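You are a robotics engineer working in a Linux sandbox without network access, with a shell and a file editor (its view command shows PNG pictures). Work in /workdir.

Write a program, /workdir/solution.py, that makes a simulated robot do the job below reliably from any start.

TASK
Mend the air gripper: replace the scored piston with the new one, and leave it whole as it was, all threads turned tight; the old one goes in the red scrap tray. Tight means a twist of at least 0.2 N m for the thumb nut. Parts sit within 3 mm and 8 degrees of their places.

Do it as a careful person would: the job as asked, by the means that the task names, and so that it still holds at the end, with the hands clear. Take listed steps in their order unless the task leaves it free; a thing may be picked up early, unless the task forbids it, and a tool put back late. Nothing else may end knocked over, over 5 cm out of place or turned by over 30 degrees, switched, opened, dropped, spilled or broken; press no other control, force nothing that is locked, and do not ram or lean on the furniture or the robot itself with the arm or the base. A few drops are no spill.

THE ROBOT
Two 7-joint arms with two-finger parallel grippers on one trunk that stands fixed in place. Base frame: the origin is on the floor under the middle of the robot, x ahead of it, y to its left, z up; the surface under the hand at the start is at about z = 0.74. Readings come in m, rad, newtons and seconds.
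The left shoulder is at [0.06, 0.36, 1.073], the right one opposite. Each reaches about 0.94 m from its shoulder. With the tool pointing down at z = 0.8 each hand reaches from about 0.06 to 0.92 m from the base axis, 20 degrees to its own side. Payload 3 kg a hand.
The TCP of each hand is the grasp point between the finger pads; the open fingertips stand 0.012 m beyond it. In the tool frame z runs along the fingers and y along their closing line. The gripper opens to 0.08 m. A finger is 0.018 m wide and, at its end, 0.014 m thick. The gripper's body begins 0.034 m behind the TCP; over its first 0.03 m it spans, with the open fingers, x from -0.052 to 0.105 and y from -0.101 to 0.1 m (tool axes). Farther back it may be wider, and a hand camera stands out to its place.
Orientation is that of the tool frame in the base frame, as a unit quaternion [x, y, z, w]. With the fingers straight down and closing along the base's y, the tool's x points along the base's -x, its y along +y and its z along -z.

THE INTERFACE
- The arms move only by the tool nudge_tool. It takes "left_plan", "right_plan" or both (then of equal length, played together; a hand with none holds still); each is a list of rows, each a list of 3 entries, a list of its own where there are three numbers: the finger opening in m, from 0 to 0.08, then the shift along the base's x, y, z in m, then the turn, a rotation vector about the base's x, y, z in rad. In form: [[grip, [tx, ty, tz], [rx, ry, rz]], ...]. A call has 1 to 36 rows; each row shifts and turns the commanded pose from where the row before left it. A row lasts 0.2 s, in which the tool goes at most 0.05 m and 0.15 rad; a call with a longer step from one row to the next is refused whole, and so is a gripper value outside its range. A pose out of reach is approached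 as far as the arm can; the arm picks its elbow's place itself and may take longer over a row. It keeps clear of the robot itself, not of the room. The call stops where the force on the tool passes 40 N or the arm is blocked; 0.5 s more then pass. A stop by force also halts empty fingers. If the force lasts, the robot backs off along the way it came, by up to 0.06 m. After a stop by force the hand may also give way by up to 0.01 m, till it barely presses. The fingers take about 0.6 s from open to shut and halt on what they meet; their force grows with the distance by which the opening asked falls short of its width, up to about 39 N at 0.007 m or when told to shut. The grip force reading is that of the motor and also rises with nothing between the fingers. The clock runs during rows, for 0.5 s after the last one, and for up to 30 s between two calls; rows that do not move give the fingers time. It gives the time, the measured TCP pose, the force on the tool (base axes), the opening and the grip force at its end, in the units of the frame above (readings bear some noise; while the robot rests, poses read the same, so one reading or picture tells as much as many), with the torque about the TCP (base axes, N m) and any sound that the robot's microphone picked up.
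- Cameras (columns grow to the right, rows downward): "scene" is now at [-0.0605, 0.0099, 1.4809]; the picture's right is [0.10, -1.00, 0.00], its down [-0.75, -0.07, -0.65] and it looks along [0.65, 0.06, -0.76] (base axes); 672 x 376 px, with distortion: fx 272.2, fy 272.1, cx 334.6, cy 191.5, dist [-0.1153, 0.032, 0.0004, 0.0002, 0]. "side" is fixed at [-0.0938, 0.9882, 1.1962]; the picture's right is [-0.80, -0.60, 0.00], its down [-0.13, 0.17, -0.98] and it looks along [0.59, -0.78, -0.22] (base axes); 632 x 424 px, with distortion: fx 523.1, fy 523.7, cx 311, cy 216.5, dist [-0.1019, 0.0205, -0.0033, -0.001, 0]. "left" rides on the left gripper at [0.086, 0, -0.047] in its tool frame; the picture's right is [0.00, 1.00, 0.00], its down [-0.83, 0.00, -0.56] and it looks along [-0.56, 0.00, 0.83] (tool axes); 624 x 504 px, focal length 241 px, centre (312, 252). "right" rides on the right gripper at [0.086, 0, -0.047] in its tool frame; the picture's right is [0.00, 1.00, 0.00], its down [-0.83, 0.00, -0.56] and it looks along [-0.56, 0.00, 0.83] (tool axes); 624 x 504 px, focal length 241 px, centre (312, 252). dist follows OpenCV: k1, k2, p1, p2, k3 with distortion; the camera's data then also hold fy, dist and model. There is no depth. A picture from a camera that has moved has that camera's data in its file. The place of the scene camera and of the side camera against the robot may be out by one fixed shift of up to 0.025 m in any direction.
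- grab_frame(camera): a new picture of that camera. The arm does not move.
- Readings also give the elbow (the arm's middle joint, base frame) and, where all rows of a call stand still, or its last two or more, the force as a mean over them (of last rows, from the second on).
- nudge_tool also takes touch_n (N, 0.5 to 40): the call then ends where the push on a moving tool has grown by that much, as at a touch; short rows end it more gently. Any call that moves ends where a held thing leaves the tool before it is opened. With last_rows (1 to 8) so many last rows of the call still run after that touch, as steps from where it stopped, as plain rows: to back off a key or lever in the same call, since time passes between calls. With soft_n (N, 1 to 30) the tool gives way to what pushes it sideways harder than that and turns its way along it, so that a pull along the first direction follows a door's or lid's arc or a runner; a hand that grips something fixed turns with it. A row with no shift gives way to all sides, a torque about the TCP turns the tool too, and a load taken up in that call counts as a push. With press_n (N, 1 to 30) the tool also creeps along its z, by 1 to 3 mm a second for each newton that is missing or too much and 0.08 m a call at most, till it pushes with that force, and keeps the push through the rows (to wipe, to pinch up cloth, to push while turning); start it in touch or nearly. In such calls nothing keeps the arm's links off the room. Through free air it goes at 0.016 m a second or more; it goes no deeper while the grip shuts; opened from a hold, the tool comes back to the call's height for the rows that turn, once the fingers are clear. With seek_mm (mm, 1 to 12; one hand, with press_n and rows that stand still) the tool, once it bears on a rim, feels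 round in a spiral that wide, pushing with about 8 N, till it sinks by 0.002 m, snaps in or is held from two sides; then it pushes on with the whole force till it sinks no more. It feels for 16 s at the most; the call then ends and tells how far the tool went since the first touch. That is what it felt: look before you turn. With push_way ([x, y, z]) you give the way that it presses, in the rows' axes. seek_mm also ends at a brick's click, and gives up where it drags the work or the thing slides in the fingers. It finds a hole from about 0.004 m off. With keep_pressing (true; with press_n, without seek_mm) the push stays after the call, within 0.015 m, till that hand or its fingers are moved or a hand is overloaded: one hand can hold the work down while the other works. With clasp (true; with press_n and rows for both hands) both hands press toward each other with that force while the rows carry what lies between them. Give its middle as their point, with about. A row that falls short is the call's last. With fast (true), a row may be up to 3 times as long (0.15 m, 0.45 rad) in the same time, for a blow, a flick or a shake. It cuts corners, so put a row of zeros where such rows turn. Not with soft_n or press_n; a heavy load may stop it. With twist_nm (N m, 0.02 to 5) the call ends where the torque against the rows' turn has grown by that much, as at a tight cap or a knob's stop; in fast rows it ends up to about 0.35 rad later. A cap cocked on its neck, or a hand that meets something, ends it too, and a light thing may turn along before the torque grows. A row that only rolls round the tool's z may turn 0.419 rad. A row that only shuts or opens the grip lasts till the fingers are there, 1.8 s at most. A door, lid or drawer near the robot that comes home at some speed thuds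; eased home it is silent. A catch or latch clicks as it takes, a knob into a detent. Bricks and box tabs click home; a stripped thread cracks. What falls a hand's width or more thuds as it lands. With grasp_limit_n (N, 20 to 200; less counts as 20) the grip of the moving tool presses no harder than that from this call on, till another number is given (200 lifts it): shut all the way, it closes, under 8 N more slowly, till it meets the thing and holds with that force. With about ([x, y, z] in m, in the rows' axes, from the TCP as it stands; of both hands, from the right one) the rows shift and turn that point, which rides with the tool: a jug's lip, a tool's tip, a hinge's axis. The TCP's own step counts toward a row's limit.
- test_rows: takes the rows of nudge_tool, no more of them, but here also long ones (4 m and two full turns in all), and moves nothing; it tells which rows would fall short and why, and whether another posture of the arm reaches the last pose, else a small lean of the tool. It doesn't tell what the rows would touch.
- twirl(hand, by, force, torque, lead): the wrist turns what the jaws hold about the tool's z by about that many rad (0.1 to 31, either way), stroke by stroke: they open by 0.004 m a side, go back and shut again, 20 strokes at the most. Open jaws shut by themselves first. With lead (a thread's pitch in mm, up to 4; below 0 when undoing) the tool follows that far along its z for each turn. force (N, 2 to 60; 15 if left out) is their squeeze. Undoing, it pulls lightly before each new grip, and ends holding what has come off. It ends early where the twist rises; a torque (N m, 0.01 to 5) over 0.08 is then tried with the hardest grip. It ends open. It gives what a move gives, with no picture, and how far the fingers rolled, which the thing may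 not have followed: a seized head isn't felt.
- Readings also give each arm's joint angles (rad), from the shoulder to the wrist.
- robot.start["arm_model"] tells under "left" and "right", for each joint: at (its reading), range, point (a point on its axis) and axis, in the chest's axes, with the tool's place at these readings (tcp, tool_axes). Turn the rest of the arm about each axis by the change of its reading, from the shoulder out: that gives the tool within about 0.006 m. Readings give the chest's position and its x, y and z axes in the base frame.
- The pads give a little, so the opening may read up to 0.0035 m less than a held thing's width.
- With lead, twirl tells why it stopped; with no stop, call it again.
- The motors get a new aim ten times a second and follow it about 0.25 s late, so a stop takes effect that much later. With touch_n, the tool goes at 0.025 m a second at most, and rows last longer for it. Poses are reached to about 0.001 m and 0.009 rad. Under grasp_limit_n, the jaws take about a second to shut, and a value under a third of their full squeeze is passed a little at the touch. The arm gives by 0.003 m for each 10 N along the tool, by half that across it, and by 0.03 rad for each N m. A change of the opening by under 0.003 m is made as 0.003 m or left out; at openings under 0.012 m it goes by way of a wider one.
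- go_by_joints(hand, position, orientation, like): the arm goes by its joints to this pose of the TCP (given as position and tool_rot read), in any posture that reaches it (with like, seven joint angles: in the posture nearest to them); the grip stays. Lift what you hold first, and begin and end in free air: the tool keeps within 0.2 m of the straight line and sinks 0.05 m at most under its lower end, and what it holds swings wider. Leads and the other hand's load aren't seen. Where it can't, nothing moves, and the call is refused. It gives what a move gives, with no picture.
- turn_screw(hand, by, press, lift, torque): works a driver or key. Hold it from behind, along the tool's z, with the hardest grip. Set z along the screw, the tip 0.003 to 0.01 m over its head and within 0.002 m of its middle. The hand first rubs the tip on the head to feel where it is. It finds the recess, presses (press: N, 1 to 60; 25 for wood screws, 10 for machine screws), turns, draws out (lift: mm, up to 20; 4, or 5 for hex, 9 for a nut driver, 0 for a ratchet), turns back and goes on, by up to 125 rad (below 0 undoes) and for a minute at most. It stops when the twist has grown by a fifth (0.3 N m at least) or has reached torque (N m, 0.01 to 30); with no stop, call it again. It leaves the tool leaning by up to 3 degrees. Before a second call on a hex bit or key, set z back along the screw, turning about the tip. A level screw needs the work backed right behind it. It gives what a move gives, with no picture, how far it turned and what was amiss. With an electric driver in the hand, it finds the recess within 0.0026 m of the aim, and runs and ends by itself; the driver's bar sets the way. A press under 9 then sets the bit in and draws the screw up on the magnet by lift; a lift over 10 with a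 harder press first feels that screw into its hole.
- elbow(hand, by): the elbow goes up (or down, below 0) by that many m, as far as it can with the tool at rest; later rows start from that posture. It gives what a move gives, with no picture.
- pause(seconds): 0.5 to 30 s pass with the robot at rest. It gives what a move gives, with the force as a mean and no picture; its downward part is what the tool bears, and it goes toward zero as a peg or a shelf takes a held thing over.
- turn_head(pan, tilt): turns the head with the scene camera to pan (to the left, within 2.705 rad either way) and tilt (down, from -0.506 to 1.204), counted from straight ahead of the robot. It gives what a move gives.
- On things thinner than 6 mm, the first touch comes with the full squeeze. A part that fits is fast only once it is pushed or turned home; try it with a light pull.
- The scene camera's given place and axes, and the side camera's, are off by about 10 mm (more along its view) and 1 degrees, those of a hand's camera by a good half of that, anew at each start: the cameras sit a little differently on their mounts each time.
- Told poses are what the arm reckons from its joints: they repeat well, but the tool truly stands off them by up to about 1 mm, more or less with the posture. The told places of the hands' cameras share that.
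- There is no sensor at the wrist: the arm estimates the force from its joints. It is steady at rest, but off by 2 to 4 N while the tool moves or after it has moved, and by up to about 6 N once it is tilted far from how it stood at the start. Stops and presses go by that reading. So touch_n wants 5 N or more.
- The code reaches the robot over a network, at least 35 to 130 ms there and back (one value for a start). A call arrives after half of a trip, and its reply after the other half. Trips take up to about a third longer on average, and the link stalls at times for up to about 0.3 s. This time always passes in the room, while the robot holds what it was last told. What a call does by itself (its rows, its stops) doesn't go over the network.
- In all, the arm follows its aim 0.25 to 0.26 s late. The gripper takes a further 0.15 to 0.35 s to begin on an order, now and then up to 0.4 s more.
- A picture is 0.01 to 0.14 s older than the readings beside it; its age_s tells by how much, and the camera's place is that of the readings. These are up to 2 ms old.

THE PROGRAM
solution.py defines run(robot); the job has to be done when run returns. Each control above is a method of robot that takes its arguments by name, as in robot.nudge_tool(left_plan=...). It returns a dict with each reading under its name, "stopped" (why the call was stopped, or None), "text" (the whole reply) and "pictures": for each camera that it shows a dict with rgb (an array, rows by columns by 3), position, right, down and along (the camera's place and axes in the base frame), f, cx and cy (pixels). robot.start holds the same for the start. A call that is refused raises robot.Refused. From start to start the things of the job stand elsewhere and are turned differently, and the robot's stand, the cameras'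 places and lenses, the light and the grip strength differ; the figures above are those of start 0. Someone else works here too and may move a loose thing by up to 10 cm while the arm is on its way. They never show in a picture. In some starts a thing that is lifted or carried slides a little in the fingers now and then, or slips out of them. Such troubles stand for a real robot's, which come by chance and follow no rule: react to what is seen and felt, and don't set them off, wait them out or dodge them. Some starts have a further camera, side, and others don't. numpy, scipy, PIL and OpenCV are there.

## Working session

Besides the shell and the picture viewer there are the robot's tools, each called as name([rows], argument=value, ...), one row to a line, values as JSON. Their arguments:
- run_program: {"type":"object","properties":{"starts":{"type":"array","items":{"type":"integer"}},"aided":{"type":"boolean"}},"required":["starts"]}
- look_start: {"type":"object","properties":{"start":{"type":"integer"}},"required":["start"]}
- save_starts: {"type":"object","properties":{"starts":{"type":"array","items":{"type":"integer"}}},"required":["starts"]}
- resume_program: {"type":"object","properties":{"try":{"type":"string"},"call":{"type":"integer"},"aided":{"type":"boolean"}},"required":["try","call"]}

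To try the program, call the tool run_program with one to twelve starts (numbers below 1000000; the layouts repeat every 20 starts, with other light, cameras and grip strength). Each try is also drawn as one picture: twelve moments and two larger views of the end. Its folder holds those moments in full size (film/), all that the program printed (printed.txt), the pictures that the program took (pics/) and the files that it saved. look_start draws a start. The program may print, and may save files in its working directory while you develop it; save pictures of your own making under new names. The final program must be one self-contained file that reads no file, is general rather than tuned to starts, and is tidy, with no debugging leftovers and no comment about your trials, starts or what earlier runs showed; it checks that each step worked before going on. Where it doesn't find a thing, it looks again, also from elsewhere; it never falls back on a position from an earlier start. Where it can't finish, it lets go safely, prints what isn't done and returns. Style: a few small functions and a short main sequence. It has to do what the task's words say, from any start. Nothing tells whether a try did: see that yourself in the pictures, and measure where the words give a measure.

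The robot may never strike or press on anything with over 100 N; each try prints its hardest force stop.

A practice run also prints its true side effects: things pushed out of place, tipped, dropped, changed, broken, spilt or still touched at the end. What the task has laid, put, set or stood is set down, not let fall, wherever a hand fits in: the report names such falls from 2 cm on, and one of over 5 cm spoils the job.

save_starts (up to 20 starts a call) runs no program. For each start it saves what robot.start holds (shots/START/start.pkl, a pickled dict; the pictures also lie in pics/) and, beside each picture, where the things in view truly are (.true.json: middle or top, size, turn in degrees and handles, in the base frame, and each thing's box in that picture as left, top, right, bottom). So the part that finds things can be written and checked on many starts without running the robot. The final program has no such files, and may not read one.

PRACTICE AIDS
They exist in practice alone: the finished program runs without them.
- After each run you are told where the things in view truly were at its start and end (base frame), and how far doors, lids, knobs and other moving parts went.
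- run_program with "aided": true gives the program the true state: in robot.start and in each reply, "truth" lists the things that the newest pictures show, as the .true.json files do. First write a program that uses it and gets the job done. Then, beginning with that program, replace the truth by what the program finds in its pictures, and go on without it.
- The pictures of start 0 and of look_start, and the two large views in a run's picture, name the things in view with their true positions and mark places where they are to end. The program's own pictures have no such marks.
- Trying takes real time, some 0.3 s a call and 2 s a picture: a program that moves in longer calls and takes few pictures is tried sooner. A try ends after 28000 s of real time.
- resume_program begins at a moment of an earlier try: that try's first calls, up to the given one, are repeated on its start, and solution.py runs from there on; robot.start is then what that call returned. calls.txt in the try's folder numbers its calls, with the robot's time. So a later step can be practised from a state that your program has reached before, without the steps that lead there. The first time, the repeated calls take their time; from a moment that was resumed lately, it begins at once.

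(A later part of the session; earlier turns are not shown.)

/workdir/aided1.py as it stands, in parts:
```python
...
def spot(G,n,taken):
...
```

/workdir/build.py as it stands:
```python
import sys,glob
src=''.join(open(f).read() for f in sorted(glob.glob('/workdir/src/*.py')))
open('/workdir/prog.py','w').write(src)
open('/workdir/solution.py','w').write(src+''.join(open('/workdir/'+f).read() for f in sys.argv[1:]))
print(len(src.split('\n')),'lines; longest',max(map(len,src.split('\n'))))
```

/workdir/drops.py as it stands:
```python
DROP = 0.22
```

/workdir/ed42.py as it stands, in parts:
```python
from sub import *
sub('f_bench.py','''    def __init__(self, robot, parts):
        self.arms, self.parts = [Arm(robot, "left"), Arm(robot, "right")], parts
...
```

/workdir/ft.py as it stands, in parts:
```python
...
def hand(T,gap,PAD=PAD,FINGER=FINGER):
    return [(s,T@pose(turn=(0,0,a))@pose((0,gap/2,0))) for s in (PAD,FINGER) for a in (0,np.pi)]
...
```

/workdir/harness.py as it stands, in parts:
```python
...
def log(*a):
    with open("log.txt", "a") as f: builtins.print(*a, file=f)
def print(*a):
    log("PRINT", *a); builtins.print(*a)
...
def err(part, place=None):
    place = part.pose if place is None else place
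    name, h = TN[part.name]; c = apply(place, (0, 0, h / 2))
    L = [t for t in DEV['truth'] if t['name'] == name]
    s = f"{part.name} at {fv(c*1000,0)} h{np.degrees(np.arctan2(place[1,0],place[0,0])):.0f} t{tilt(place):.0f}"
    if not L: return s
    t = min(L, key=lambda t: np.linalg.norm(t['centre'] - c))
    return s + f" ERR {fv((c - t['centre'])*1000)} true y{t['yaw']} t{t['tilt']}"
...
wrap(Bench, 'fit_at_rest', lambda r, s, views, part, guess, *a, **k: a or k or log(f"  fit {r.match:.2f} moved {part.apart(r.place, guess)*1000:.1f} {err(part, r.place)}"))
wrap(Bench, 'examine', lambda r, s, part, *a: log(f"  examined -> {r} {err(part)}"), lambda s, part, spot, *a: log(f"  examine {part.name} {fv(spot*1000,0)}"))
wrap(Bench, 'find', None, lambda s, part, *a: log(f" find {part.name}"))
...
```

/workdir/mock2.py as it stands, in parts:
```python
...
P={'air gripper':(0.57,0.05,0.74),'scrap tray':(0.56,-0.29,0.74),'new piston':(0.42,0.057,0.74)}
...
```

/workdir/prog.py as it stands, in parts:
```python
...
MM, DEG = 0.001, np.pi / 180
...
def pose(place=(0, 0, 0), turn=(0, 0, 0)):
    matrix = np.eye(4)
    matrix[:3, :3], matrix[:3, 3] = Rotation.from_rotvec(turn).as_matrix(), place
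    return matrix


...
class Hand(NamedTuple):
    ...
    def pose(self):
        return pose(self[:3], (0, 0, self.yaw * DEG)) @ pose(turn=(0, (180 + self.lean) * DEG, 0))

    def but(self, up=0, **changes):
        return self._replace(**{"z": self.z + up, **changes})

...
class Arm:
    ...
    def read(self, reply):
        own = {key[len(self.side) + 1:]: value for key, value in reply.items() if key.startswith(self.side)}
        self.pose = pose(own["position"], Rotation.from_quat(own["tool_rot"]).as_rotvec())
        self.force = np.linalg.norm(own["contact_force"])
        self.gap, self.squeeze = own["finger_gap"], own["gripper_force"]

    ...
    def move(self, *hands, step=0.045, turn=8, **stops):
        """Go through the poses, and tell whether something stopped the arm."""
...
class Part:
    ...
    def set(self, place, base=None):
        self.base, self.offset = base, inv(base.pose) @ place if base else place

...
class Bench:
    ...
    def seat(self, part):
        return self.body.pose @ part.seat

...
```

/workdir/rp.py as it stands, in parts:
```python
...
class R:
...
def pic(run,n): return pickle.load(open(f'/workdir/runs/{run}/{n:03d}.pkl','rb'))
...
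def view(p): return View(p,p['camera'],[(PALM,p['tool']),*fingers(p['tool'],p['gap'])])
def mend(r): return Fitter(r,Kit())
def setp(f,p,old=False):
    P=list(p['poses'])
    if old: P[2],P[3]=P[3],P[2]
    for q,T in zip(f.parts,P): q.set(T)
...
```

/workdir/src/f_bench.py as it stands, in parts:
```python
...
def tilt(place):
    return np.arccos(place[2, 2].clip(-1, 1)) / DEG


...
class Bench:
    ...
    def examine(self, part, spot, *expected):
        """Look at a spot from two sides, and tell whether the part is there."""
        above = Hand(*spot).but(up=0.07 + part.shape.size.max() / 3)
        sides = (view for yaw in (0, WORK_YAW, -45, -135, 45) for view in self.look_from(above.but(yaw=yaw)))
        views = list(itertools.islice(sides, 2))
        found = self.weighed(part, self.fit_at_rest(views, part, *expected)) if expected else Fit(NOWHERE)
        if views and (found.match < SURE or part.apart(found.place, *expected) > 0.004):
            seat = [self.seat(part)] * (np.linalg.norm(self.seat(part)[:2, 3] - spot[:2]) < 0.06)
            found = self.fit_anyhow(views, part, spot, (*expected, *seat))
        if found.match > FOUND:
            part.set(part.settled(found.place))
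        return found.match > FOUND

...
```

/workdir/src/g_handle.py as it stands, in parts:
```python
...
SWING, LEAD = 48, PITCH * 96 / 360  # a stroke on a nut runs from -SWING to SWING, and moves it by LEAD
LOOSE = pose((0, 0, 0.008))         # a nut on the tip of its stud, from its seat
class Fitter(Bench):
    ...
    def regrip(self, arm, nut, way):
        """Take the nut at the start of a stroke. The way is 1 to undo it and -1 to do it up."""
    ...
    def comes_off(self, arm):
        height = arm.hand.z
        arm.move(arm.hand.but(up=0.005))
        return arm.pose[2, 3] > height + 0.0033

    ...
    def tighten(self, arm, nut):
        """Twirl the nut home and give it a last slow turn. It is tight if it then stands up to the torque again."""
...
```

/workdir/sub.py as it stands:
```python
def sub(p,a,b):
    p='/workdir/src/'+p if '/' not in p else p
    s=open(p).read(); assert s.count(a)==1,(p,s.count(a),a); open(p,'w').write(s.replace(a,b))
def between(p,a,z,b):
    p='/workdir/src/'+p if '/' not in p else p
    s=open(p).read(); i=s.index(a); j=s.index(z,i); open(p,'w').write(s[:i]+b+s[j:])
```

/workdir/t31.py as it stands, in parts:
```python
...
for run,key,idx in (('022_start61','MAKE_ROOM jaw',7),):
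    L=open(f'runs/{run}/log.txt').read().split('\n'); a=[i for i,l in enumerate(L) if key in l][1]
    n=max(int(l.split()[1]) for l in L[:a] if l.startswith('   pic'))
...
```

```bash
cd /workdir; sed -n '953,960p' runs/022_start62/log.txt | cut -c1-200; sed -n '996,1002p' runs/022_start62/log.txt | cut -c1-200; echo; sed -n '686,692p' runs/022_start66/log.txt | cut -c1-200;  echo; sed -n '1003,1009p' runs/022_start70/log.txt | cut -c1-200; ls runs/022_start62 | grep -v pkl; sed -n '1000,1003p' runs/022_start62/calls.txt | cut -c1-600; echo; grep -c 'passed its limit' runs/02[0-2]_start*/log.txt | grep -v ':0'; grep -h -B1 'passed its limit' runs/020_start*/log.txt | cut -c1-150
```

```text
    . c999 t=1737.7 l p=[670.2 219.9 865.2] e=[0.1 0.1 2.8] y-90 l-0 F=[0 -1 2] gap=24.4 sq=38  STOP stopped in row 12 (left hand): the force on the tool changed by as muc
  lowered ok short -0.2
    . c1000 t=1738.6 l p=[670.2 219.9 865.2] e=[0.0 0.0 1.0] y-90 l0 F=[-0 -1 4] gap=24.4 sq=38  
    . c1001 t=1739.9 l p=[670.3 219.5 864.8] e=[0.1 -0.4 0.6] y-138 l0 F=[3 0 2] gap=24.4 sq=38  STOP stopped in row 4 (left hand): the force on the tool passed its limit a
    . c1002 t=1741.6 l p=[670.3 219.5 869.6] e=[0.0 0.0 -0.2] y-61 l-0 F=[2 0 1] gap=24.4 sq=38  
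    . c1004 t=1743.0 l p=[670.1 219.5 878.4] e=[-0.2 0.0 -1.0] y-61 l-0 F=[0 -0 -0] gap=24.4 sq=38  
    . c1005 t=1745.9 l p=[470.3 220.3 769.1] e=[0.3 0.3 -0.3] y-90 l-0 F=[0 -1 1] gap=24.4 sq=38  
   pic 144 c1007
    . c1043 t=1795.5 l p=[670.2 219.8 865.4] e=[0.1 0.0 2.5] y-90 l-0 F=[-1 1 1] gap=24.4 sq=38  STOP stopped in row 12 (left hand): the force on the tool changed by as muc
  lowered ok short -0.5
    . c1044 t=1796.5 l p=[670.2 219.8 865.4] e=[0.0 0.0 1.0] y-90 l0 F=[-1 1 3] gap=24.4 sq=38  
    . c1045 t=1798.4 l p=[670.0 219.5 864.3] e=[-0.2 -0.3 -0.1] y-138 l0 F=[2 -0 0] gap=25.0 sq=38  
    . c1046 t=1799.3 l p=[670.0 219.5 864.3] e=[-0.2 -0.3 -5.1] y-138 l0 F=[6 -1 -10] gap=25.0 sq=38  
    . c1047 t=1802.5 l p=[670.3 219.4 865.1] e=[0.2 -0.4 -0.1] y-42 l0 F=[-0 -1 2] gap=25.0 sq=38  
    . c1048 t=1804.0 l p=[670.2 219.4 864.7] e=[0.1 -0.4 -0.1] y-138 l0 F=[1 -0 2] gap=25.0 sq=38  

    . c727 t=1233.0 l p=[619.8 19.0 865.1] e=[-0.1 -0.1 2.6] y-90 l-0 F=[0 1 1] gap=24.8 sq=47  STOP stopped in row 12 (left hand): the force on the tool changed by as muc
  lowered ok short -0.4
    . c728 t=1234.0 l p=[619.8 19.0 865.1] e=[0.0 0.0 1.0] y-90 l0 F=[-0 2 3] gap=24.8 sq=47  
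    . c729 t=1235.2 l p=[619.9 18.9 865.0] e=[0.1 -0.1 0.9] y-138 l0 F=[2 2 2] gap=24.5 sq=47  STOP stopped in row 3 (left hand): the force on the tool passed its limit a
    . c730 t=1236.2 l p=[620.0 19.2 869.7] e=[0.1 0.3 -0.3] y-76 l-0 F=[-0 3 -2] gap=24.5 sq=46  
    . c732 t=1237.5 l p=[620.1 19.3 879.5] e=[0.2 0.4 -0.0] y-76 l-0 F=[-1 0 -3] gap=24.5 sq=47  
    . c733 t=1240.5 l p=[559.6 210.2 769.1] e=[-0.4 0.2 -0.4] y-90 l-0 F=[0 -0 -2] gap=24.5 sq=47  

    . c1048 t=1602.0 l p=[570.0 30.0 864.8] e=[-0.1 0.2 2.4] y-90 l-0 F=[3 1 1] gap=24.4 sq=38  STOP stopped in row 12 (left hand): the force on the tool changed by as muc
  lowered ok short -0.6
    . c1049 t=1602.9 l p=[570.1 30.0 864.8] e=[0.1 0.0 1.0] y-90 l0 F=[-1 2 3] gap=24.4 sq=38  
    . c1050 t=1604.1 l p=[570.0 29.9 864.6] e=[0.0 -0.1 0.8] y-138 l0 F=[-0 -1 2] gap=25.1 sq=38  STOP stopped in row 3 (left hand): the force on the tool passed its limit a
    . c1051 t=1605.1 l p=[570.2 29.6 870.1] e=[0.2 -0.3 0.5] y-75 l-0 F=[-0 -0 2] gap=25.1 sq=38  
    . c1053 t=1606.4 l p=[570.1 29.7 879.4] e=[0.1 -0.2 -0.0] y-75 l-0 F=[0 -0 -0] gap=25.1 sq=39  
    . c1054 t=1609.3 l p=[389.8 -60.2 768.6] e=[-0.2 -0.2 -0.8] y-90 l-0 F=[-0 -1 1] gap=25.1 sq=38  
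calls.txt
film
film.png
log.txt
pics
printed.txt
solution.py
1000 1738.6 s nudge_tool
1001 1739.9 s nudge_tool
1002 1741.6 s nudge_tool
1003 1741.7 s test_rows

runs/020_start42/log.txt:1
runs/020_start44/log.txt:1
runs/020_start46/log.txt:1
runs/022_start62/log.txt:1
runs/022_start66/log.txt:1
runs/022_start69/log.txt:2
runs/022_start70/log.txt:2
    . c727 t=1253.2 l p=[670.0 219.3 864.7] e=[0.0 0.0 1.0] y-90 l0 F=[-1 5 4] gap=24.8 sq=46  
    . c728 t=1254.4 l p=[670.6 217.9 864.8] e=[0.6 -1.4 1.1] y-138 l0 F=[1 2 1] gap=24.4 sq=45  STOP stopped in row 4 (left hand): the force on the to
--
    . c777 t=1325.1 l p=[670.2 219.8 865.0] e=[0.0 0.0 1.0] y-90 l0 F=[2 -0 3] gap=24.8 sq=49  
    . c778 t=1326.4 l p=[670.3 219.7 864.7] e=[0.1 -0.1 0.7] y-138 l0 F=[0 1 0] gap=24.8 sq=50  STOP stopped in row 4 (left hand): the force on the to
--
    . c485 t=816.5 l p=[467.3 -52.7 771.9] e=[1.6 0.5 2.5] y0 l12 F=[4 4 7] gap=2.4 sq=0  
    . c486 t=817.8 l p=[471.4 -50.6 771.1] e=[-3.0 -2.4 1.7] y0 l12 F=[-0 1 2] gap=2.7 sq=0  STOP stopped in row 2 (left hand): the force on the tool 
```

```bash
cd /workdir; cat > ed44.py <<'E'
from sub import *
between('g_handle.py','    def screw_on(self','    def tighten','''    def catches(self, arm, pressed):
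        """Turn the nut back and then forth on the tip of its stud, and tell whether the thread has caught."""
        arm.move(pressed, step=0.002)
        arm.move(pressed.but(yaw=pressed.yaw + SWING), pressed.but(yaw=pressed.yaw - SWING), turn=24)
        return not self.comes_off(arm)

    def screw_on(self, arm, nut):
        """Start the nut on its thread, run it down and turn it tight. Tell whether it could be started."""
        pressed = arm.hand.but(up=-MM, lean=0)
        if not any(self.catches(arm, pressed) for _ in range(3)):
            return False
        for height in np.arange(LOOSE[2, 3] - LEAD, 5.5 * LEAD, -LEAD):
            nut.set(self.seat(nut) @ pose((0, 0, height)))
            self.regrip(arm, nut, -1)
            arm.move(arm.hand.but(yaw=arm.hand.yaw - 2 * SWING, up=-LEAD), turn=24, twist_nm=0.4)
        self.tighten(arm, nut)
        return True

''')
E
python3 ed44.py; python3 build.py; sed -n '40,330p' src/g_handle.py
```

```text
1017 lines; longest 119
        if not arm.holds() or abs(between.max(initial=0) - between.min(initial=0) - arm.gap) > 0.01:
            raise Trouble(f"the fingers have not closed on the {part.name}")
        # The fingers centre the part between them, but along them it stays where it was.
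        missed = (inv(arm.pose) @ hand.pose)[:3, 3] * (1, 0, 1)
        part.base, part.offset = arm, pose(missed) @ inv(hand.pose) @ part.pose

    def pushes(self, part, *movable):
        """The pushes with shut fingers that have room: how many grasps each makes possible, its start and its end."""
        terrain, beside, fixed = widened(self.terrain(), CELL), self.terrain(part), self.terrain(part, *movable)
        points, middle = apply(part.pose, part.shape.bulk), apply(part.pose, part.shape.middle)
        points[:, 2] += max(rise(fixed, points), 0) + 0.003
        for angle, length in box(np.radians(range(0, 360, 30)), (0.04, 0.08, 0.12)):
            way = np.array([np.cos(angle), np.sin(angle), 0])
            gain = sum(map(self.arms[0].spans, self.grasps(part, pose(way * length) @ part.pose, beside))) + length
            for yaw, lean in box((0, -90, -180), LEANS):
                own = apply(Hand(0, 0, 0, yaw, lean).pose, self.bulk(self.arms[0], 0))
                starts = middle - np.outer(np.arange(0, 0.125, 0.005), way) - (0, 0, own[:, 2].min() + 0.002)
                start = next((start for start in starts if rise(terrain, own + start) < MM), middle)
                moving = np.vstack([own + start, points])
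                if start is not middle and all(rise(fixed, moving + way * s) < MM for s in np.linspace(0, length, 15)):
                    yield gain - abs(lean) / 50, *(Hand(*start + way * s, yaw, lean, 0.002) for s in (0, length))

    def feasible(self, arm, hand):
        """Tell whether the arm gets to the pose, and nothing like it has just failed."""
        alike = (np.allclose(hand[:5], old[:5], atol=(0.01, 0.01, 0.01, 8, 5)) for old in self.failed)
        return not any(alike) and self.reaches(arm, hand)

    def approach(self, arm, hand):
        self.failed.append(hand)
        self.travel(arm, hand)
        arm.move(hand, step=0.01, touch_n=10)
        if arm.pose[2, 3] > hand.z + 0.003:
            raise Trouble(f"the {arm.side} hand has met something on its way down")

    def push_clear(self, part, *movable):
        """Push the part into the open, if need be past the movable parts. Tell whether there was room for that."""
        for (_, start, end), arm in box(sorted(self.pushes(part, *movable), reverse=True), self.arms):
            if arm.spans(end) and self.feasible(arm, start):
                self.approach(arm, start)
                arm.move(end, step=0.005, touch_n=15)
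                part.set(pose(arm.pose[:3, 3] - start[:3]) @ part.pose)
                arm.move(arm.hand.steps_to(start, 0.01)[0])
                return True
        return False

    def pick(self, part, goal):
        """Take the part, if possible so that it can go straight to its goal. Gives the arm, if one has room."""
        def cost(hand):
            end = self.hand_for(part, goal, inv(hand.pose) @ part.pose)
            leaning = abs(end.lean) + 3 * abs(end.lean - np.clip(end.lean, *LEAN_LIMITS))
            return leaning + abs(end.yaw - WORK_YAW) / 10 + abs(hand.yaw - WORK_YAW) / 20 + hand.z / MM

        arms = sorted(self.arms, key=lambda arm: not arm.spans(Hand(*goal[:3, 3])))
        for hand, arm in box(sorted(self.grasps(part, part.pose, self.terrain()), key=cost), arms):
            if self.feasible(arm, hand):
                self.approach(arm, hand)
                if part in self.nuts and self.on_stud(part):
                    self.unscrew(arm, part)
                else:
                    self.close_on(arm, part)
                if tilt(part.pose) < 8:  # a grasp on a fallen part has worked only once the part stands again
                    self.failed.clear()
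                return arm
        return None

    def has_slid(self, arm, part):
        """Look at the part in the fingers. If it has slid or swung there, allow for that."""
        def tried(swing, spread):
            guess = arm.pose @ pose(turn=(0, swing * DEG, 0)) @ part.offset
            return fit([view], [(part.shape, guess)], self.things(part), arm.pose, spread)

        view = self.look(arm)
        if not arm.holds():
            raise Trouble(f"the {part.name} has slipped out")
        still = tried(0, (0.4, 0.3, 0.4, 0, 0.5, 0))
        best = best_first([still] + [tried(swing, (3, 0.3, 4, 0, 5, 0)) for swing in range(-40, 41, 10)],
                          lambda found: 0.6 * view.filled(part.shape, found.place) + 0.07 * (found is still))[0]
        slid = part.apart(best.place, part.pose) > 0.002 and best is not still
        if slid:
            part.set(best.place, arm)
        return slid

    def carry(self, arm, part, aim):
        """Carry the part to over the hand's pose that aim() gives, aiming anew after a slide. Gives that pose."""
        for _ in range(3):
            hand = aim()
            if not hand:
                break
            self.travel(arm, hand.but(grip=0))
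            if not self.has_slid(arm, part):
                return hand
        return None

    def lower(self, arm, part, hand, within):
        """Go down gently till it touches, and tell whether that was within so much of the hand's height."""
        arm.move(hand.but(up=-within, grip=0), step=0.0016, touch_n=6)
        if not arm.holds():
            raise Trouble(f"the {part.name} has slipped out")
        return arm.pose[2, 3] < hand.z + within

    def insert(self, arm, part, hand):
        """Lower the part into its seat, feeling for the way where it catches. Tell whether it is down."""
        for _ in range(2):
            if self.lower(arm, part, hand, 0.003):
                return True
            arm.seek()
            hand = hand.but(x=arm.hand.x, y=arm.hand.y)
        return self.lower(arm, part, hand, 0.006)

    def release(self, arm, part):
        part.set(part.settled(part.pose))
        arm.move(arm.hand.but(grip=min(arm.gap + OPEN, 0.08)))

    def put(self, arm, part, base, goal):
        """Put the part in its place, if it sits in the fingers so that it can. Tell whether it is in."""
        def aim():
            hand = self.hand_for(part, goal @ LOOSE if part in self.nuts else goal, part.offset)
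            return abs(hand.lean) < (9 if base is self.body else 20) and self.reaches(arm, hand) and hand

        hand = (base is not self.body or arm is self.arms[0]) and self.carry(arm, part, aim)
        if hand and base is not self.body:
            return self.lower(arm, part, hand, 0.01)
        return hand and self.insert(arm, part, hand) and (part not in self.nuts or self.screw_on(arm, part))

    def free_spot(self, arm, part, goal):
        """The pose of the hand that stands the part on the open table, a span from its goal, as upright as it can."""
        upright, bulk = self.hand_for(part, goal, part.offset), self.bulk(arm, min(arm.gap + OPEN, 0.08))
        for lean in np.linspace(np.clip(upright.lean, *LEAN_LIMITS), 0, 20):
            hand = Hand(0, 0, 0, np.clip(upright.yaw, -135 if arm.sign > 0 else -90, 0), lean, 0)
            points = apply(hand.pose, bulk)
            if points[:, 2].argmin() >= len(bulk) - len(part.shape.bulk):
                break
        height, terrain = TABLE - points[:, 2].min(), widened(self.terrain(), 0.05)
        spots = GRID[::4, ::4][GRID[::4, ::4, 0] < self.body.pose[0, 3]]
        distances = np.linalg.norm(spots + (hand.pose @ part.offset - goal)[:2, 3], axis=1)
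        for x, y in spots[np.argsort(distances + (distances < 0.2))]:
            hand = hand.but(x=x, y=y, z=height)
            handy = self.arms[0].spans(hand.but(lean=0), 0.06)
            if handy and rise(terrain, points + hand[:3]) < MM and self.reaches(arm, hand):
                return hand
        raise Trouble(f"there is no room to put the {part.name} down")

    def set_down(self, arm, part, goal):
        hand = self.carry(arm, part, lambda: self.free_spot(arm, part, goal))
        if not hand or not self.lower(arm, part, hand, 0.01):
            raise Trouble(f"the {part.name} could not be set down as planned")

    def shift(self, part, base, goal):
        """Move the part to its goal or, failing that, onto the open table. Tell whether it could be grasped."""
        arm = self.pick(part, goal)
        if arm:
            if not (base and self.put(arm, part, base, goal)):
                self.set_down(arm, part, goal)
            self.release(arm, part)
        return bool(arm)

    def neighbours(self, part):
        """The loose parts that are near enough to this one to hinder the hand, the nearest first."""
        def gap(other):
            return distance.cdist(*(apply(each.pose, each.shape.bulk)[:, :2] for each in (part, other))).min()

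        loose = [other for other in self.parts if other.width and (not other.base or other.name == part.name)]
        near = [other for other in loose if other is not part and gap(other) < 0.03 + 1.2 * other.shape.size[2]]
        return sorted(near, key=gap)

    def move_away(self, other, part):
        goal = self.seat(other)
        goal[:2, 3] = part.pose[:2, 3]
        moved = self.shift(other, None, goal)
        if moved:
            self.locate(other)
        return moved

    def make_room(self, part):
        """Push the part clear, or else move a neighbour away, or else push it clear in spite of its neighbours."""
        near = self.neighbours(part)
        if not (self.push_clear(part) or any(self.move_away(other, part) for other in near)
                or self.push_clear(part, *near)):
            self.failed.clear()
            raise Trouble(f"there is no room to grasp or push the {part.name}")

    def withdraw(self):
        """Set down whatever is still held, and take both hands to their rest."""
        for arm in self.arms:
            for part in self.carried_by(arm):
                if arm.holds():
                    arm.move(arm.hand.but(up=-0.15), step=0.002, touch_n=6)
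                self.release(arm, part)
            if arm.hand.grip == 0:
                arm.move(arm.hand.but(grip=0.04))
            with contextlib.suppress(Trouble):
                self.travel(arm, arm.rest.but(grip=arm.hand.grip))
            if arm.hand.z > 1:
                arm.unwind()

    def arrived(self, part, base):
        if base is None:
            return tilt(part.pose) < 8 and part.pose[2, 3] < TABLE + 0.005
        if base is self.body:
            loose = part in self.nuts and part not in self.tight
            return part.apart(part.pose, self.seat(part)) < 0.0025 and not loose
        return (np.abs(apply(inv(base.pose) @ part.pose, part.shape.middle)) < base.shape.size / (2, 2, 0.9)).all()

    def take_stock(self, part, beneath):
        """A part that has gone astray may have upset its neighbours and the parts beneath its seat: see to them."""
        for other in self.neighbours(part):
            with contextlib.suppress(Trouble):
                self.locate(other)
        if beneath:
            self.bring(part)
            for other in beneath:
                self.bring(other, self.body)

    def bring(self, part, base=None, beneath=()):
        """Get a part into its seat on the body, into the tray or, with no base, onto the table."""
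        for attempt in range(14):
            try:
                goal = self.seat(part)
                if base not in (None, self.body):
                    self.locate(base)
                    goal = base.pose @ pose((0, 0, 0.004))
                self.locate(part)
                if self.arrived(part, base):
                    return part.set(part.pose, base)
                if attempt:
                    self.take_stock(part, beneath)
                if not self.shift(part, base, goal):
                    self.make_room(part)
            except Trouble as trouble:
                print(f"Trying again: {trouble}.")
                self.withdraw()
        raise Stuck(f"the {part.name} is not in its place")

    # ------------------------------------------------------------ the thumb nuts

    def on_stud(self, nut):
        x, y, z = (inv(self.seat(nut)) @ nut.pose)[:3, 3]
        return np.hypot(x, y) < 0.005 and z > -0.005

    def regrip(self, arm, nut, way):
        """Take the nut at the start of a stroke. The way is 1 to undo it and -1 to do it up."""
        yaw = Hand.at(self.body.pose @ Hand(0, 0, 0).pose, 0).yaw - way * SWING
        start = Hand(*apply(nut.pose, nut.grip), yaw, grip=nut.width + 0.01)
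        nut.set(nut.pose)
        opened = arm.hand.but(grip=start.grip)
        arm.move(opened, start.but(yaw=opened.yaw), start, start.but(grip=0), turn=24)
        if not arm.holds():
            raise Trouble(f"the fingers closed without the {nut.name}")
        nut.set(pose((*arm.pose[:2, 3], nut.pose[2, 3])), arm)

    def comes_off(self, arm):
        height = arm.hand.z
        arm.move(arm.hand.but(up=0.005))
        return arm.pose[2, 3] > height + 0.0033

    def unscrew(self, arm, nut):
        """Turn the nut till a light pull takes it off. The fingers centre on it, which shows where its stud is."""
        self.tight.discard(nut)
        loose = (self.seat(nut) @ LOOSE)[2, 3]
        for _ in range(45):
            self.regrip(arm, nut, 1)
            height, gripped = nut.pose[2, 3], arm.pose[:2, 3]
            arm.move(arm.hand.but(yaw=arm.hand.yaw + 2 * SWING), turn=24)
            self.studs[nut] += [gripped, arm.pose[:2, 3]]
            if self.comes_off(arm):
                return
            nut.set(pose((*np.mean(self.studs[nut][-8:], axis=0), min(height + LEAD, loose))))
        raise Trouble(f"the {nut.name} does not come off")

    def catches(self, arm, pressed):
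        """Turn the nut back and then forth on the tip of its stud, and tell whether the thread has caught."""
        arm.move(pressed, step=0.002)
        arm.move(pressed.but(yaw=pressed.yaw + SWING), pressed.but(yaw=pressed.yaw - SWING), turn=24)
        return not self.comes_off(arm)

    def screw_on(self, arm, nut):
        """Start the nut on its thread, run it down and turn it tight. Tell whether it could be started."""
        pressed = arm.hand.but(up=-MM, lean=0)
        if not any(self.catches(arm, pressed) for _ in range(3)):
            return False
        for height in np.arange(LOOSE[2, 3] - LEAD, 5.5 * LEAD, -LEAD):
            nut.set(self.seat(nut) @ pose((0, 0, height)))
            self.regrip(arm, nut, -1)
            arm.move(arm.hand.but(yaw=arm.hand.yaw - 2 * SWING, up=-LEAD), turn=24, twist_nm=0.4)
        self.tighten(arm, nut)
        return True

    def tighten(self, arm, nut):
        """Twirl the nut home and give it a last slow turn. It is tight if it then stands up to the torque again."""
        def stands():
            self.regrip(arm, nut, -1)
```

```bash
cd /workdir; python3 build.py harness.py; timeout 300 python3 mock2.py; tail -2 /tmp/mk/log.txt; grep -c HOOK /tmp/mk/log.txt; python3 build.py harness.py drops.py; cp -r src src_023
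```

```text
1017 lines; longest 119
CRASH TypeError("can't multiply sequence by non-int of type 'numpy.bool'")
PRINT CRASH TypeError("can't multiply sequence by non-int of type 'numpy.bool'")
END 6.0 calls 21 wall 0 cpu 1
0
1017 lines; longest 119
```

run_program(starts=[73,74,75,76,77,78,79,80,81,87,88,91], aided=true)

```text
start 73: the program ran to its end; ended at 28 s after 21 calls; force stops 0; side effects: none; picture: runs/023_start73/film.png
truly, at the start (base frame, m): new piston middle [0.544, 0.221, 0.77], turned -11.0 degrees; guide plate middle [0.62, 0.1, 0.813], turned -90.0 degrees; brass wedge middle [0.62, 0.1, 0.82], turned -90.0 degrees; gripper jaw middle [0.62, 0.069, 0.847], turned -90.0 degrees; gripper jaw middle [0.62, 0.131, 0.847], turned 90.0 degrees; cover plate middle [0.62, 0.1, 0.834], turned -90.0 degrees; thumb nut middle [0.62, 0.17, 0.848], turned -90.0 degrees; thumb nut middle [0.62, 0.03, 0.848], turned -90.0 degrees; scrap top [0.61, -0.24, 0.744], turned -90.0 degrees; red scrap tray middle [0.61, -0.24, 0.757], turned -90.0 degrees; leaflet middle [0.788, 0.239, 0.873], turned -89.0 degrees
truly, at the end (base frame, m): new piston middle [0.544, 0.221, 0.77], turned -11.0 degrees; guide plate middle [0.62, 0.1, 0.813], turned -90.0 degrees; brass wedge middle [0.62, 0.1, 0.82], turned -90.0 degrees; gripper jaw middle [0.62, 0.069, 0.847], turned -90.0 degrees; gripper jaw middle [0.62, 0.131, 0.847], turned 90.0 degrees; cover plate middle [0.62, 0.1, 0.834], turned -90.0 degrees; thumb nut middle [0.62, 0.17, 0.848], turned -90.0 degrees; thumb nut middle [0.62, 0.03, 0.848], turned -90.0 degrees; scrap top [0.61, -0.24, 0.744], turned -90.0 degrees; leaflet middle [0.788, 0.239, 0.873], turned -89.0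 degrees; red scrap tray middle [0.61, -0.24, 0.757], turned -90.0 degrees
CRASH TypeError("can't multiply sequence by non-int of type 'numpy.bool'")

start 74: the program ran to its end; ended at 26 s after 21 calls; force stops 0; side effects: none; picture: runs/023_start74/film.png
truly, at the start (base frame, m): new piston middle [0.667, 0.109, 0.77], turned -148.0 degrees; guide plate middle [0.57, 0.15, 0.813], turned -90.0 degrees; brass wedge middle [0.57, 0.15, 0.82], turned -90.0 degrees; gripper jaw middle [0.57, 0.119, 0.847], turned -90.0 degrees; gripper jaw middle [0.57, 0.18, 0.847], turned 90.0 degrees; cover plate middle [0.57, 0.15, 0.834], turned -90.0 degrees; thumb nut middle [0.57, 0.22, 0.848], turned -90.0 degrees; thumb nut middle [0.57, 0.08, 0.848], turned -90.0 degrees; scrap top [0.56, -0.19, 0.744], turned -90.0 degrees; red scrap tray middle [0.56, -0.19, 0.757], turned -90.0 degrees
truly, at the end (base frame, m): new piston middle [0.667, 0.109, 0.77], turned -148.0 degrees; guide plate middle [0.57, 0.15, 0.813], turned -90.0 degrees; brass wedge middle [0.57, 0.15, 0.82], turned -90.0 degrees; gripper jaw middle [0.57, 0.119, 0.847], turned -90.0 degrees; gripper jaw middle [0.57, 0.18, 0.847], turned 90.0 degrees; cover plate middle [0.57, 0.15, 0.834], turned -90.0 degrees; thumb nut middle [0.57, 0.22, 0.848], turned -90.0 degrees; thumb nut middle [0.57, 0.08, 0.848], turned -90.0 degrees; scrap top [0.56, -0.19, 0.744], turned -90.0 degrees; leaflet middle [0.889, 0.08, 0.873], turned -83.0 degrees; red scrap tray middle [0.56, -0.19, 0.757], turned -90.0 degrees
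CRASH TypeError("can't multiply sequence by non-int of type 'numpy.bool'")

start 75: the program ran to its end; ended at 25 s after 21 calls; force stops 0; side effects: none; picture: runs/023_start75/film.png
truly, at the start (base frame, m): new piston middle [0.422, 0.058, 0.77], turned 113.0 degrees; guide plate middle [0.57, 0.05, 0.813], turned -90.0 degrees; brass wedge middle [0.57, 0.05, 0.82], turned -90.0 degrees; gripper jaw middle [0.57, 0.019, 0.847], turned -90.0 degrees; gripper jaw middle [0.57, 0.08, 0.847], turned 90.0 degrees; cover plate middle [0.57, 0.05, 0.834], turned -90.0 degrees; thumb nut middle [0.57, 0.12, 0.848], turned -90.0 degrees; thumb nut middle [0.57, -0.02, 0.848], turned -90.0 degrees; scrap top [0.56, -0.29, 0.744], turned -90.0 degrees; red scrap tray middle [0.56, -0.29, 0.757], turned -90.0 degrees; leaflet middle [0.781, 0.136, 0.873], turned -106.0 degrees
truly, at the end (base frame, m): new piston middle [0.422, 0.058, 0.77], turned 113.0 degrees; guide plate middle [0.57, 0.05, 0.813], turned -90.0 degrees; brass wedge middle [0.57, 0.05, 0.82], turned -90.0 degrees; gripper jaw middle [0.57, 0.019, 0.847], turned -90.0 degrees; gripper jaw middle [0.57, 0.08, 0.847], turned 90.0 degrees; cover plate middle [0.57, 0.05, 0.834], turned -90.0 degrees; thumb nut middle [0.57, 0.12, 0.848], turned -90.0 degrees; thumb nut middle [0.57, -0.02, 0.848], turned -90.0 degrees; scrap top [0.56, -0.29, 0.744], turned -90.0 degrees; leaflet middle [0.781, 0.136, 0.873], turned -106.0 degrees; red scrap tray middle [0.56, -0.29, 0.757], turned -90.0 degrees
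CRASH TypeError("can't multiply sequence by non-int of type 'numpy.bool'")

start 76: the program ran to its end; ended at 25 s after 21 calls; force stops 0; side effects: none; picture: runs/023_start76/film.png
truly, at the start (base frame, m): new piston middle [0.563, 0.367, 0.77], turned 85.0 degrees; guide plate middle [0.62, 0.1, 0.813], turned -90.0 degrees; brass wedge middle [0.62, 0.1, 0.82], turned -90.0 degrees; gripper jaw middle [0.62, 0.069, 0.847], turned -90.0 degrees; gripper jaw middle [0.62, 0.13, 0.847], turned 90.0 degrees; cover plate middle [0.62, 0.1, 0.834], turned -90.0 degrees; thumb nut middle [0.62, 0.17, 0.848], turned -90.0 degrees; thumb nut middle [0.62, 0.03, 0.848], turned -90.0 degrees; scrap top [0.61, -0.24, 0.744], turned -90.0 degrees; red scrap tray middle [0.61, -0.24, 0.757], turned -90.0 degrees; leaflet middle [0.821, 0.168, 0.873], turned -89.0 degrees
truly, at the end (base frame, m): new piston middle [0.563, 0.367, 0.77], turned 85.0 degrees; guide plate middle [0.62, 0.1, 0.813], turned -90.0 degrees; brass wedge middle [0.62, 0.1, 0.82], turned -90.0 degrees; gripper jaw middle [0.62, 0.069, 0.847], turned -90.0 degrees; gripper jaw middle [0.62, 0.13, 0.847], turned 90.0 degrees; cover plate middle [0.62, 0.1, 0.834], turned -90.0 degrees; thumb nut middle [0.62, 0.17, 0.848], turned -90.0 degrees; thumb nut middle [0.62, 0.03, 0.848], turned -90.0 degrees; scrap top [0.61, -0.24, 0.744], turned -90.0 degrees; leaflet middle [0.821, 0.168, 0.873], turned -89.0 degrees; red scrap tray middle [0.61, -0.24, 0.757], turned -90.0 degrees
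CRASH TypeError("can't multiply sequence by non-int of type 'numpy.bool'")

start 77: the program ran to its end; ended at 26 s after 21 calls; force stops 0; side effects: none; picture: runs/023_start77/film.png
truly, at the start (base frame, m): new piston middle [0.387, 0.052, 0.77], turned -118.0 degrees; guide plate middle [0.57, -0.05, 0.813], turned -90.0 degrees; brass wedge middle [0.57, -0.05, 0.82], turned -90.0 degrees; gripper jaw middle [0.57, -0.081, 0.847], turned -90.0 degrees; gripper jaw middle [0.57, -0.02, 0.847], turned 90.0 degrees; cover plate middle [0.57, -0.05, 0.834], turned -90.0 degrees; thumb nut middle [0.57, 0.02, 0.848], turned -90.0 degrees; thumb nut middle [0.57, -0.12, 0.848], turned -90.0 degrees; scrap top [0.56, -0.39, 0.744], turned -90.0 degrees; leaflet middle [0.748, -0.052, 0.873], turned -95.0 degrees; red scrap tray middle [0.56, -0.39, 0.757], turned -90.0 degrees
truly, at the end (base frame, m): new piston middle [0.387, 0.052, 0.77], turned -118.0 degrees; guide plate middle [0.57, -0.05, 0.813], turned -90.0 degrees; brass wedge middle [0.57, -0.05, 0.82], turned -90.0 degrees; gripper jaw middle [0.57, -0.081, 0.847], turned -90.0 degrees; gripper jaw middle [0.57, -0.02, 0.847], turned 90.0 degrees; cover plate middle [0.57, -0.05, 0.834], turned -90.0 degrees; thumb nut middle [0.57, 0.02, 0.848], turned -90.0 degrees; thumb nut middle [0.57, -0.12, 0.848], turned -90.0 degrees; scrap top [0.56, -0.39, 0.744], turned -90.0 degrees; leaflet middle [0.748, -0.052, 0.873], turned -95.0 degrees
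CRASH TypeError("can't multiply sequence by non-int of type 'numpy.bool'")

start 78: the program ran to its end; ended at 26 s after 21 calls; force stops 0; side effects: none; picture: runs/023_start78/film.png
truly, at the start (base frame, m): new piston middle [0.58, 0.241, 0.77], turned -80.0 degrees; guide plate middle [0.62, 0.0, 0.813], turned -90.0 degrees; brass wedge middle [0.62, 0.0, 0.82], turned -90.0 degrees; gripper jaw middle [0.62, -0.031, 0.847], turned -90.0 degrees; gripper jaw middle [0.62, 0.03, 0.847], turned 90.0 degrees; cover plate middle [0.62, 0.0, 0.834], turned -90.0 degrees; thumb nut middle [0.62, 0.07, 0.848], turned -90.0 degrees; thumb nut middle [0.62, -0.07, 0.848], turned -90.0 degrees; scrap top [0.61, -0.34, 0.744], turned -90.0 degrees; red scrap tray middle [0.61, -0.34, 0.757], turned -90.0 degrees; leaflet middle [0.844, 0.073, 0.873], turned -110.0 degrees
truly, at the end (base frame, m): new piston middle [0.58, 0.241, 0.77], turned -80.0 degrees; guide plate middle [0.62, 0.0, 0.813], turned -90.0 degrees; brass wedge middle [0.62, 0.0, 0.82], turned -90.0 degrees; gripper jaw middle [0.62, -0.031, 0.847], turned -90.0 degrees; gripper jaw middle [0.62, 0.03, 0.847], turned 90.0 degrees; cover plate middle [0.62, 0.0, 0.834], turned -90.0 degrees; thumb nut middle [0.62, 0.07, 0.848], turned -90.0 degrees; thumb nut middle [0.62, -0.07, 0.848], turned -90.0 degrees; scrap top [0.61, -0.34, 0.744], turned -90.0 degrees; leaflet middle [0.844, 0.073, 0.873], turned -110.0 degrees; red scrap tray middle [0.61, -0.34, 0.757], turned -90.0 degrees
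CRASH TypeError("can't multiply sequence by non-int of type 'numpy.bool'")

start 79: the program ran to its end; ended at 27 s after 21 calls; force stops 0; side effects: none; picture: runs/023_start79/film.png
truly, at the start (base frame, m): new piston middle [0.633, 0.198, 0.77], turned 156.0 degrees; guide plate middle [0.57, 0.05, 0.813], turned -90.0 degrees; brass wedge middle [0.57, 0.05, 0.82], turned -90.0 degrees; gripper jaw middle [0.57, 0.019, 0.847], turned -90.0 degrees; gripper jaw middle [0.57, 0.08, 0.847], turned 90.0 degrees; cover plate middle [0.57, 0.05, 0.834], turned -90.0 degrees; thumb nut middle [0.57, 0.12, 0.848], turned -90.0 degrees; thumb nut middle [0.57, -0.02, 0.848], turned -90.0 degrees; scrap top [0.56, -0.29, 0.744], turned -90.0 degrees; red scrap tray middle [0.56, -0.29, 0.757], turned -90.0 degrees
truly, at the end (base frame, m): new piston middle [0.633, 0.198, 0.77], turned 156.0 degrees; guide plate middle [0.57, 0.05, 0.813], turned -90.0 degrees; brass wedge middle [0.57, 0.05, 0.82], turned -90.0 degrees; gripper jaw middle [0.57, 0.019, 0.847], turned -90.0 degrees; gripper jaw middle [0.57, 0.08, 0.847], turned 90.0 degrees; cover plate middle [0.57, 0.05, 0.834], turned -90.0 degrees; thumb nut middle [0.57, 0.12, 0.848], turned -90.0 degrees; thumb nut middle [0.57, -0.02, 0.848], turned -90.0 degrees; scrap top [0.56, -0.29, 0.744], turned -90.0 degrees; leaflet middle [0.868, -0.028, 0.873], turned -89.0 degrees; red scrap tray middle [0.56, -0.29, 0.757], turned -90.0 degrees
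CRASH TypeError("can't multiply sequence by non-int of type 'numpy.bool'")

start 80: the program ran to its end; ended at 27 s after 21 calls; force stops 0; side effects: none; picture: runs/023_start80/film.png
truly, at the start (base frame, m): new piston middle [0.652, 0.164, 0.77], turned 118.0 degrees; guide plate middle [0.57, 0.15, 0.813], turned -90.0 degrees; brass wedge middle [0.57, 0.15, 0.82], turned -90.0 degrees; gripper jaw middle [0.57, 0.119, 0.847], turned -90.0 degrees; gripper jaw middle [0.57, 0.18, 0.847], turned 90.0 degrees; cover plate middle [0.57, 0.15, 0.834], turned -90.0 degrees; thumb nut middle [0.57, 0.22, 0.848], turned -90.0 degrees; thumb nut middle [0.57, 0.08, 0.848], turned -90.0 degrees; scrap top [0.56, -0.19, 0.744], turned -90.0 degrees; red scrap tray middle [0.56, -0.19, 0.757], turned -90.0 degrees; leaflet middle [0.83, 0.179, 0.873], turned -78.0 degrees
truly, at the end (base frame, m): new piston middle [0.652, 0.164, 0.77], turned 118.0 degrees; guide plate middle [0.57, 0.15, 0.813], turned -90.0 degrees; brass wedge middle [0.57, 0.15, 0.82], turned -90.0 degrees; gripper jaw middle [0.57, 0.119, 0.847], turned -90.0 degrees; gripper jaw middle [0.57, 0.18, 0.847], turned 90.0 degrees; cover plate middle [0.57, 0.15, 0.834], turned -90.0 degrees; thumb nut middle [0.57, 0.22, 0.848], turned -90.0 degrees; thumb nut middle [0.57, 0.08, 0.848], turned -90.0 degrees; scrap top [0.56, -0.19, 0.744], turned -90.0 degrees; leaflet middle [0.83, 0.179, 0.873], turned -78.0 degrees; red scrap tray middle [0.56, -0.19, 0.757], turned -90.0 degrees
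CRASH TypeError("can't multiply sequence by non-int of type 'numpy.bool'")

start 81: the program ran to its end; ended at 27 s after 21 calls; force stops 0; side effects: none; picture: runs/023_start81/film.png
truly, at the start (base frame, m): new piston middle [0.608, 0.26, 0.77], turned -168.0 degrees; guide plate middle [0.62, 0.1, 0.813], turned -90.0 degrees; brass wedge middle [0.62, 0.1, 0.82], turned -90.0 degrees; gripper jaw middle [0.62, 0.069, 0.847], turned -90.0 degrees; gripper jaw middle [0.62, 0.13, 0.847], turned 90.0 degrees; cover plate middle [0.62, 0.1, 0.834], turned -90.0 degrees; thumb nut middle [0.62, 0.17, 0.848], turned -90.0 degrees; thumb nut middle [0.62, 0.03, 0.848], turned -90.0 degrees; scrap top [0.61, -0.24, 0.744], turned -90.0 degrees; red scrap tray middle [0.61, -0.24, 0.757], turned -90.0 degrees; leaflet middle [0.836, 0.089, 0.873], turned -80.0 degrees
truly, at the end (base frame, m): new piston middle [0.608, 0.26, 0.77], turned -168.0 degrees; guide plate middle [0.62, 0.1, 0.813], turned -90.0 degrees; brass wedge middle [0.62, 0.1, 0.82], turned -90.0 degrees; gripper jaw middle [0.62, 0.069, 0.847], turned -90.0 degrees; gripper jaw middle [0.62, 0.13, 0.847], turned 90.0 degrees; cover plate middle [0.62, 0.1, 0.834], turned -90.0 degrees; thumb nut middle [0.62, 0.17, 0.848], turned -90.0 degrees; thumb nut middle [0.62, 0.03, 0.848], turned -90.0 degrees; scrap top [0.61, -0.24, 0.744], turned -90.0 degrees; leaflet middle [0.836, 0.089, 0.873], turned -80.0 degrees; red scrap tray middle [0.61, -0.24, 0.757], turned -90.0 degrees
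CRASH TypeError("can't multiply sequence by non-int of type 'numpy.bool'")

start 87: the program ran to its end; ended at 26 s after 21 calls; force stops 0; side effects: none; picture: runs/023_start87/film.png
truly, at the start (base frame, m): new piston middle [0.475, 0.202, 0.77], turned -138.0 degrees; guide plate middle [0.62, 0.05, 0.813], turned -90.0 degrees; brass wedge middle [0.62, 0.05, 0.82], turned -90.0 degrees; gripper jaw middle [0.62, 0.019, 0.847], turned -90.0 degrees; gripper jaw middle [0.62, 0.08, 0.847], turned 90.0 degrees; cover plate middle [0.62, 0.05, 0.834], turned -90.0 degrees; thumb nut middle [0.62, 0.12, 0.848], turned -90.0 degrees; thumb nut middle [0.62, -0.02, 0.848], turned -90.0 degrees; scrap top [0.61, -0.29, 0.744], turned -90.0 degrees; red scrap tray middle [0.61, -0.29, 0.757], turned -90.0 degrees
truly, at the end (base frame, m): new piston middle [0.475, 0.202, 0.77], turned -138.0 degrees; guide plate middle [0.62, 0.05, 0.813], turned -90.0 degrees; brass wedge middle [0.62, 0.05, 0.82], turned -90.0 degrees; gripper jaw middle [0.62, 0.019, 0.847], turned -90.0 degrees; gripper jaw middle [0.62, 0.08, 0.847], turned 90.0 degrees; cover plate middle [0.62, 0.05, 0.834], turned -90.0 degrees; thumb nut middle [0.62, 0.12, 0.848], turned -90.0 degrees; thumb nut middle [0.62, -0.02, 0.848], turned -90.0 degrees; scrap top [0.61, -0.29, 0.744], turned -90.0 degrees; leaflet middle [0.907, 0.174, 0.873], turned -79.0 degrees; red scrap tray middle [0.61, -0.29, 0.757], turned -90.0 degrees
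CRASH TypeError("can't multiply sequence by non-int of type 'numpy.bool'")

start 88: the program ran to its end; ended at 25 s after 21 calls; force stops 0; side effects: none; picture: runs/023_start88/film.png
truly, at the start (base frame, m): new piston middle [0.31, 0.248, 0.77], turned 90.0 degrees; guide plate middle [0.57, 0.0, 0.813], turned -90.0 degrees; brass wedge middle [0.57, 0.0, 0.82], turned -90.0 degrees; gripper jaw middle [0.57, -0.031, 0.847], turned -90.0 degrees; gripper jaw middle [0.57, 0.03, 0.847], turned 90.0 degrees; cover plate middle [0.57, 0.0, 0.834], turned -90.0 degrees; thumb nut middle [0.57, 0.07, 0.848], turned -90.0 degrees; thumb nut middle [0.57, -0.07, 0.848], turned -90.0 degrees; scrap top [0.56, -0.34, 0.744], turned -90.0 degrees; red scrap tray middle [0.56, -0.34, 0.757], turned -90.0 degrees; leaflet middle [0.809, 0.095, 0.873], turned -74.0 degrees
truly, at the end (base frame, m): new piston middle [0.31, 0.248, 0.77], turned 90.0 degrees; guide plate middle [0.57, 0.0, 0.813], turned -90.0 degrees; brass wedge middle [0.57, 0.0, 0.82], turned -90.0 degrees; gripper jaw middle [0.57, -0.031, 0.847], turned -90.0 degrees; gripper jaw middle [0.57, 0.03, 0.847], turned 90.0 degrees; cover plate middle [0.57, 0.0, 0.834], turned -90.0 degrees; thumb nut middle [0.57, 0.07, 0.848], turned -90.0 degrees; thumb nut middle [0.57, -0.07, 0.848], turned -90.0 degrees; scrap top [0.56, -0.34, 0.744], turned -90.0 degrees; leaflet middle [0.809, 0.095, 0.873], turned -74.0 degrees; red scrap tray middle [0.56, -0.34, 0.757], turned -90.0 degrees
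CRASH TypeError("can't multiply sequence by non-int of type 'numpy.bool'")

start 91: the program ran to its end; ended at 26 s after 21 calls; force stops 0; side effects: none; picture: runs/023_start91/film.png
truly, at the start (base frame, m): new piston middle [0.512, 0.195, 0.77], turned -114.0 degrees; guide plate middle [0.57, 0.05, 0.813], turned -90.0 degrees; brass wedge middle [0.57, 0.05, 0.82], turned -90.0 degrees; gripper jaw middle [0.57, 0.019, 0.847], turned -90.0 degrees; gripper jaw middle [0.57, 0.08, 0.847], turned 90.0 degrees; cover plate middle [0.57, 0.05, 0.834], turned -90.0 degrees; thumb nut middle [0.57, 0.12, 0.848], turned -90.0 degrees; thumb nut middle [0.57, -0.02, 0.848], turned -90.0 degrees; scrap top [0.56, -0.29, 0.744], turned -90.0 degrees; red scrap tray middle [0.56, -0.29, 0.757], turned -90.0 degrees
truly, at the end (base frame, m): new piston middle [0.512, 0.195, 0.77], turned -114.0 degrees; guide plate middle [0.57, 0.05, 0.813], turned -90.0 degrees; brass wedge middle [0.57, 0.05, 0.82], turned -90.0 degrees; gripper jaw middle [0.57, 0.019, 0.847], turned -90.0 degrees; gripper jaw middle [0.57, 0.08, 0.847], turned 90.0 degrees; cover plate middle [0.57, 0.05, 0.834], turned -90.0 degrees; thumb nut middle [0.57, 0.12, 0.848], turned -90.0 degrees; thumb nut middle [0.57, -0.02, 0.848], turned -90.0 degrees; scrap top [0.56, -0.29, 0.744], turned -90.0 degrees; leaflet middle [0.86, 0.032, 0.873], turned -105.0 degrees; red scrap tray middle [0.56, -0.29, 0.757], turned -90.0 degrees
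CRASH TypeError("can't multiply sequence by non-int of type 'numpy.bool'")
```

```bash
cd /workdir; python3 - <<'E'
from sub import *
sub('f_bench.py','seat = [self.seat(part)] * (np.linalg.norm(self.seat(part)[:2, 3] - spot[:2]) < 0.06)','seat = [self.seat(part)] if np.linalg.norm(self.seat(part)[:2, 3] - spot[:2]) < 0.06 else []')
E
python3 build.py harness.py; timeout 300 python3 mock2.py; tail -2 /tmp/mk/log.txt; grep -c HOOK /tmp/mk/log.txt
cat > t33.py <<'E'
# examine() over the recorded looks: acceptance and errors
import sys
from rp import *
from multiprocessing import Pool
cv2.setNumThreads(1)
def job(run):
    f=mend(R(0)); res=[]; L=open(f'runs/{run}/log.txt').read().split('\n')
    for a,l in enumerate(L):
        if not l.startswith('  examined ') or 'piston' not in l: continue
        b=max(i for i in range(a) if L[i].startswith('  examine '))
        ns=[int(x.split()[1]) for x in L[b:a] if x.startswith('   pic')]
        exp=any(x.startswith('  fit ') for x in L[b:a])
        if not ns or not exp or ns[-1]>160: continue
        name=L[b][10:L[b].index(' [')]; spot=np.array(L[b][L[b].index('[')+1:-1].split(),float)/1000
        p=pic(run,ns[-1]); setp(f,p); part=[q for q in f.parts if q.name==name][0]
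        if np.linalg.norm(spot[:2]-f.body.pose[:2,3])>0.1: continue
        V=iter([view(pic(run,n)) for n in ns]); f.look_from=lambda h:[v for v in [next(V,None)] if v]
        r=f.examine(part,spot,part.pose); e,tt=err(p,part,part.pose)
        res.append(f"{run} {ns[-1]} {name} {r} was {l.split()[2]} e={e} t{tilt(part.pose):.0f}/{tt}")
    return res
with Pool(2) as P:
    for r in P.imap(job,sys.argv[1:]): print('\n'.join(r),flush=True)
E
timeout 280 python3 t33.py 022_start68 022_start72 022_start69 022_start62
```

```text
1017 lines; longest 119
  UNWOUND right [350.0 -600.0 1100.0] [0.20 -0.06 0.09 2.00 0.01 1.20 0.29] t=286.0 None
END 286.0 calls 587 wall 8 cpu 9
0
022_start68 47 scored piston True was True e=[ 0.31 -0.05 -1.46] t0/0
022_start68 51 scored piston False was False e=[ -1.03 -67.38  81.63] t0/56
022_start68 80 scored piston True was False e=[ -1.38 -17.34  14.73] t8/56
022_start68 107 scored piston True was True e=[ -3.05 -10.96  12.41] t18/56
022_start68 109 scored piston True was True e=[ 0.11  0.41 -2.2 ] t56/56
022_start68 158 new piston False was False e=[ 0.6  -0.07  0.1 ] t0/0
022_start72 57 scored piston True was True e=[-0.98 -0.25 -0.53] t0/0
022_start72 67 new piston True was True e=[ 0.41 -0.6  -1.11] t0/0
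022_start69 50 scored piston True was True e=[0.4  0.2  0.73] t0/0
022_start69 60 new piston True was True e=[ 0.61 -0.32  0.16] t0/0
022_start62 61 scored piston True was True e=[-0.68 -0.21 -0.14] t0/0
022_start62 74 new piston True was True e=[-0.41 -0.51  0.  ] t0/0
022_start62 81 new piston True was True e=[ 0.04 -0.5  -0.44] t0/0
```

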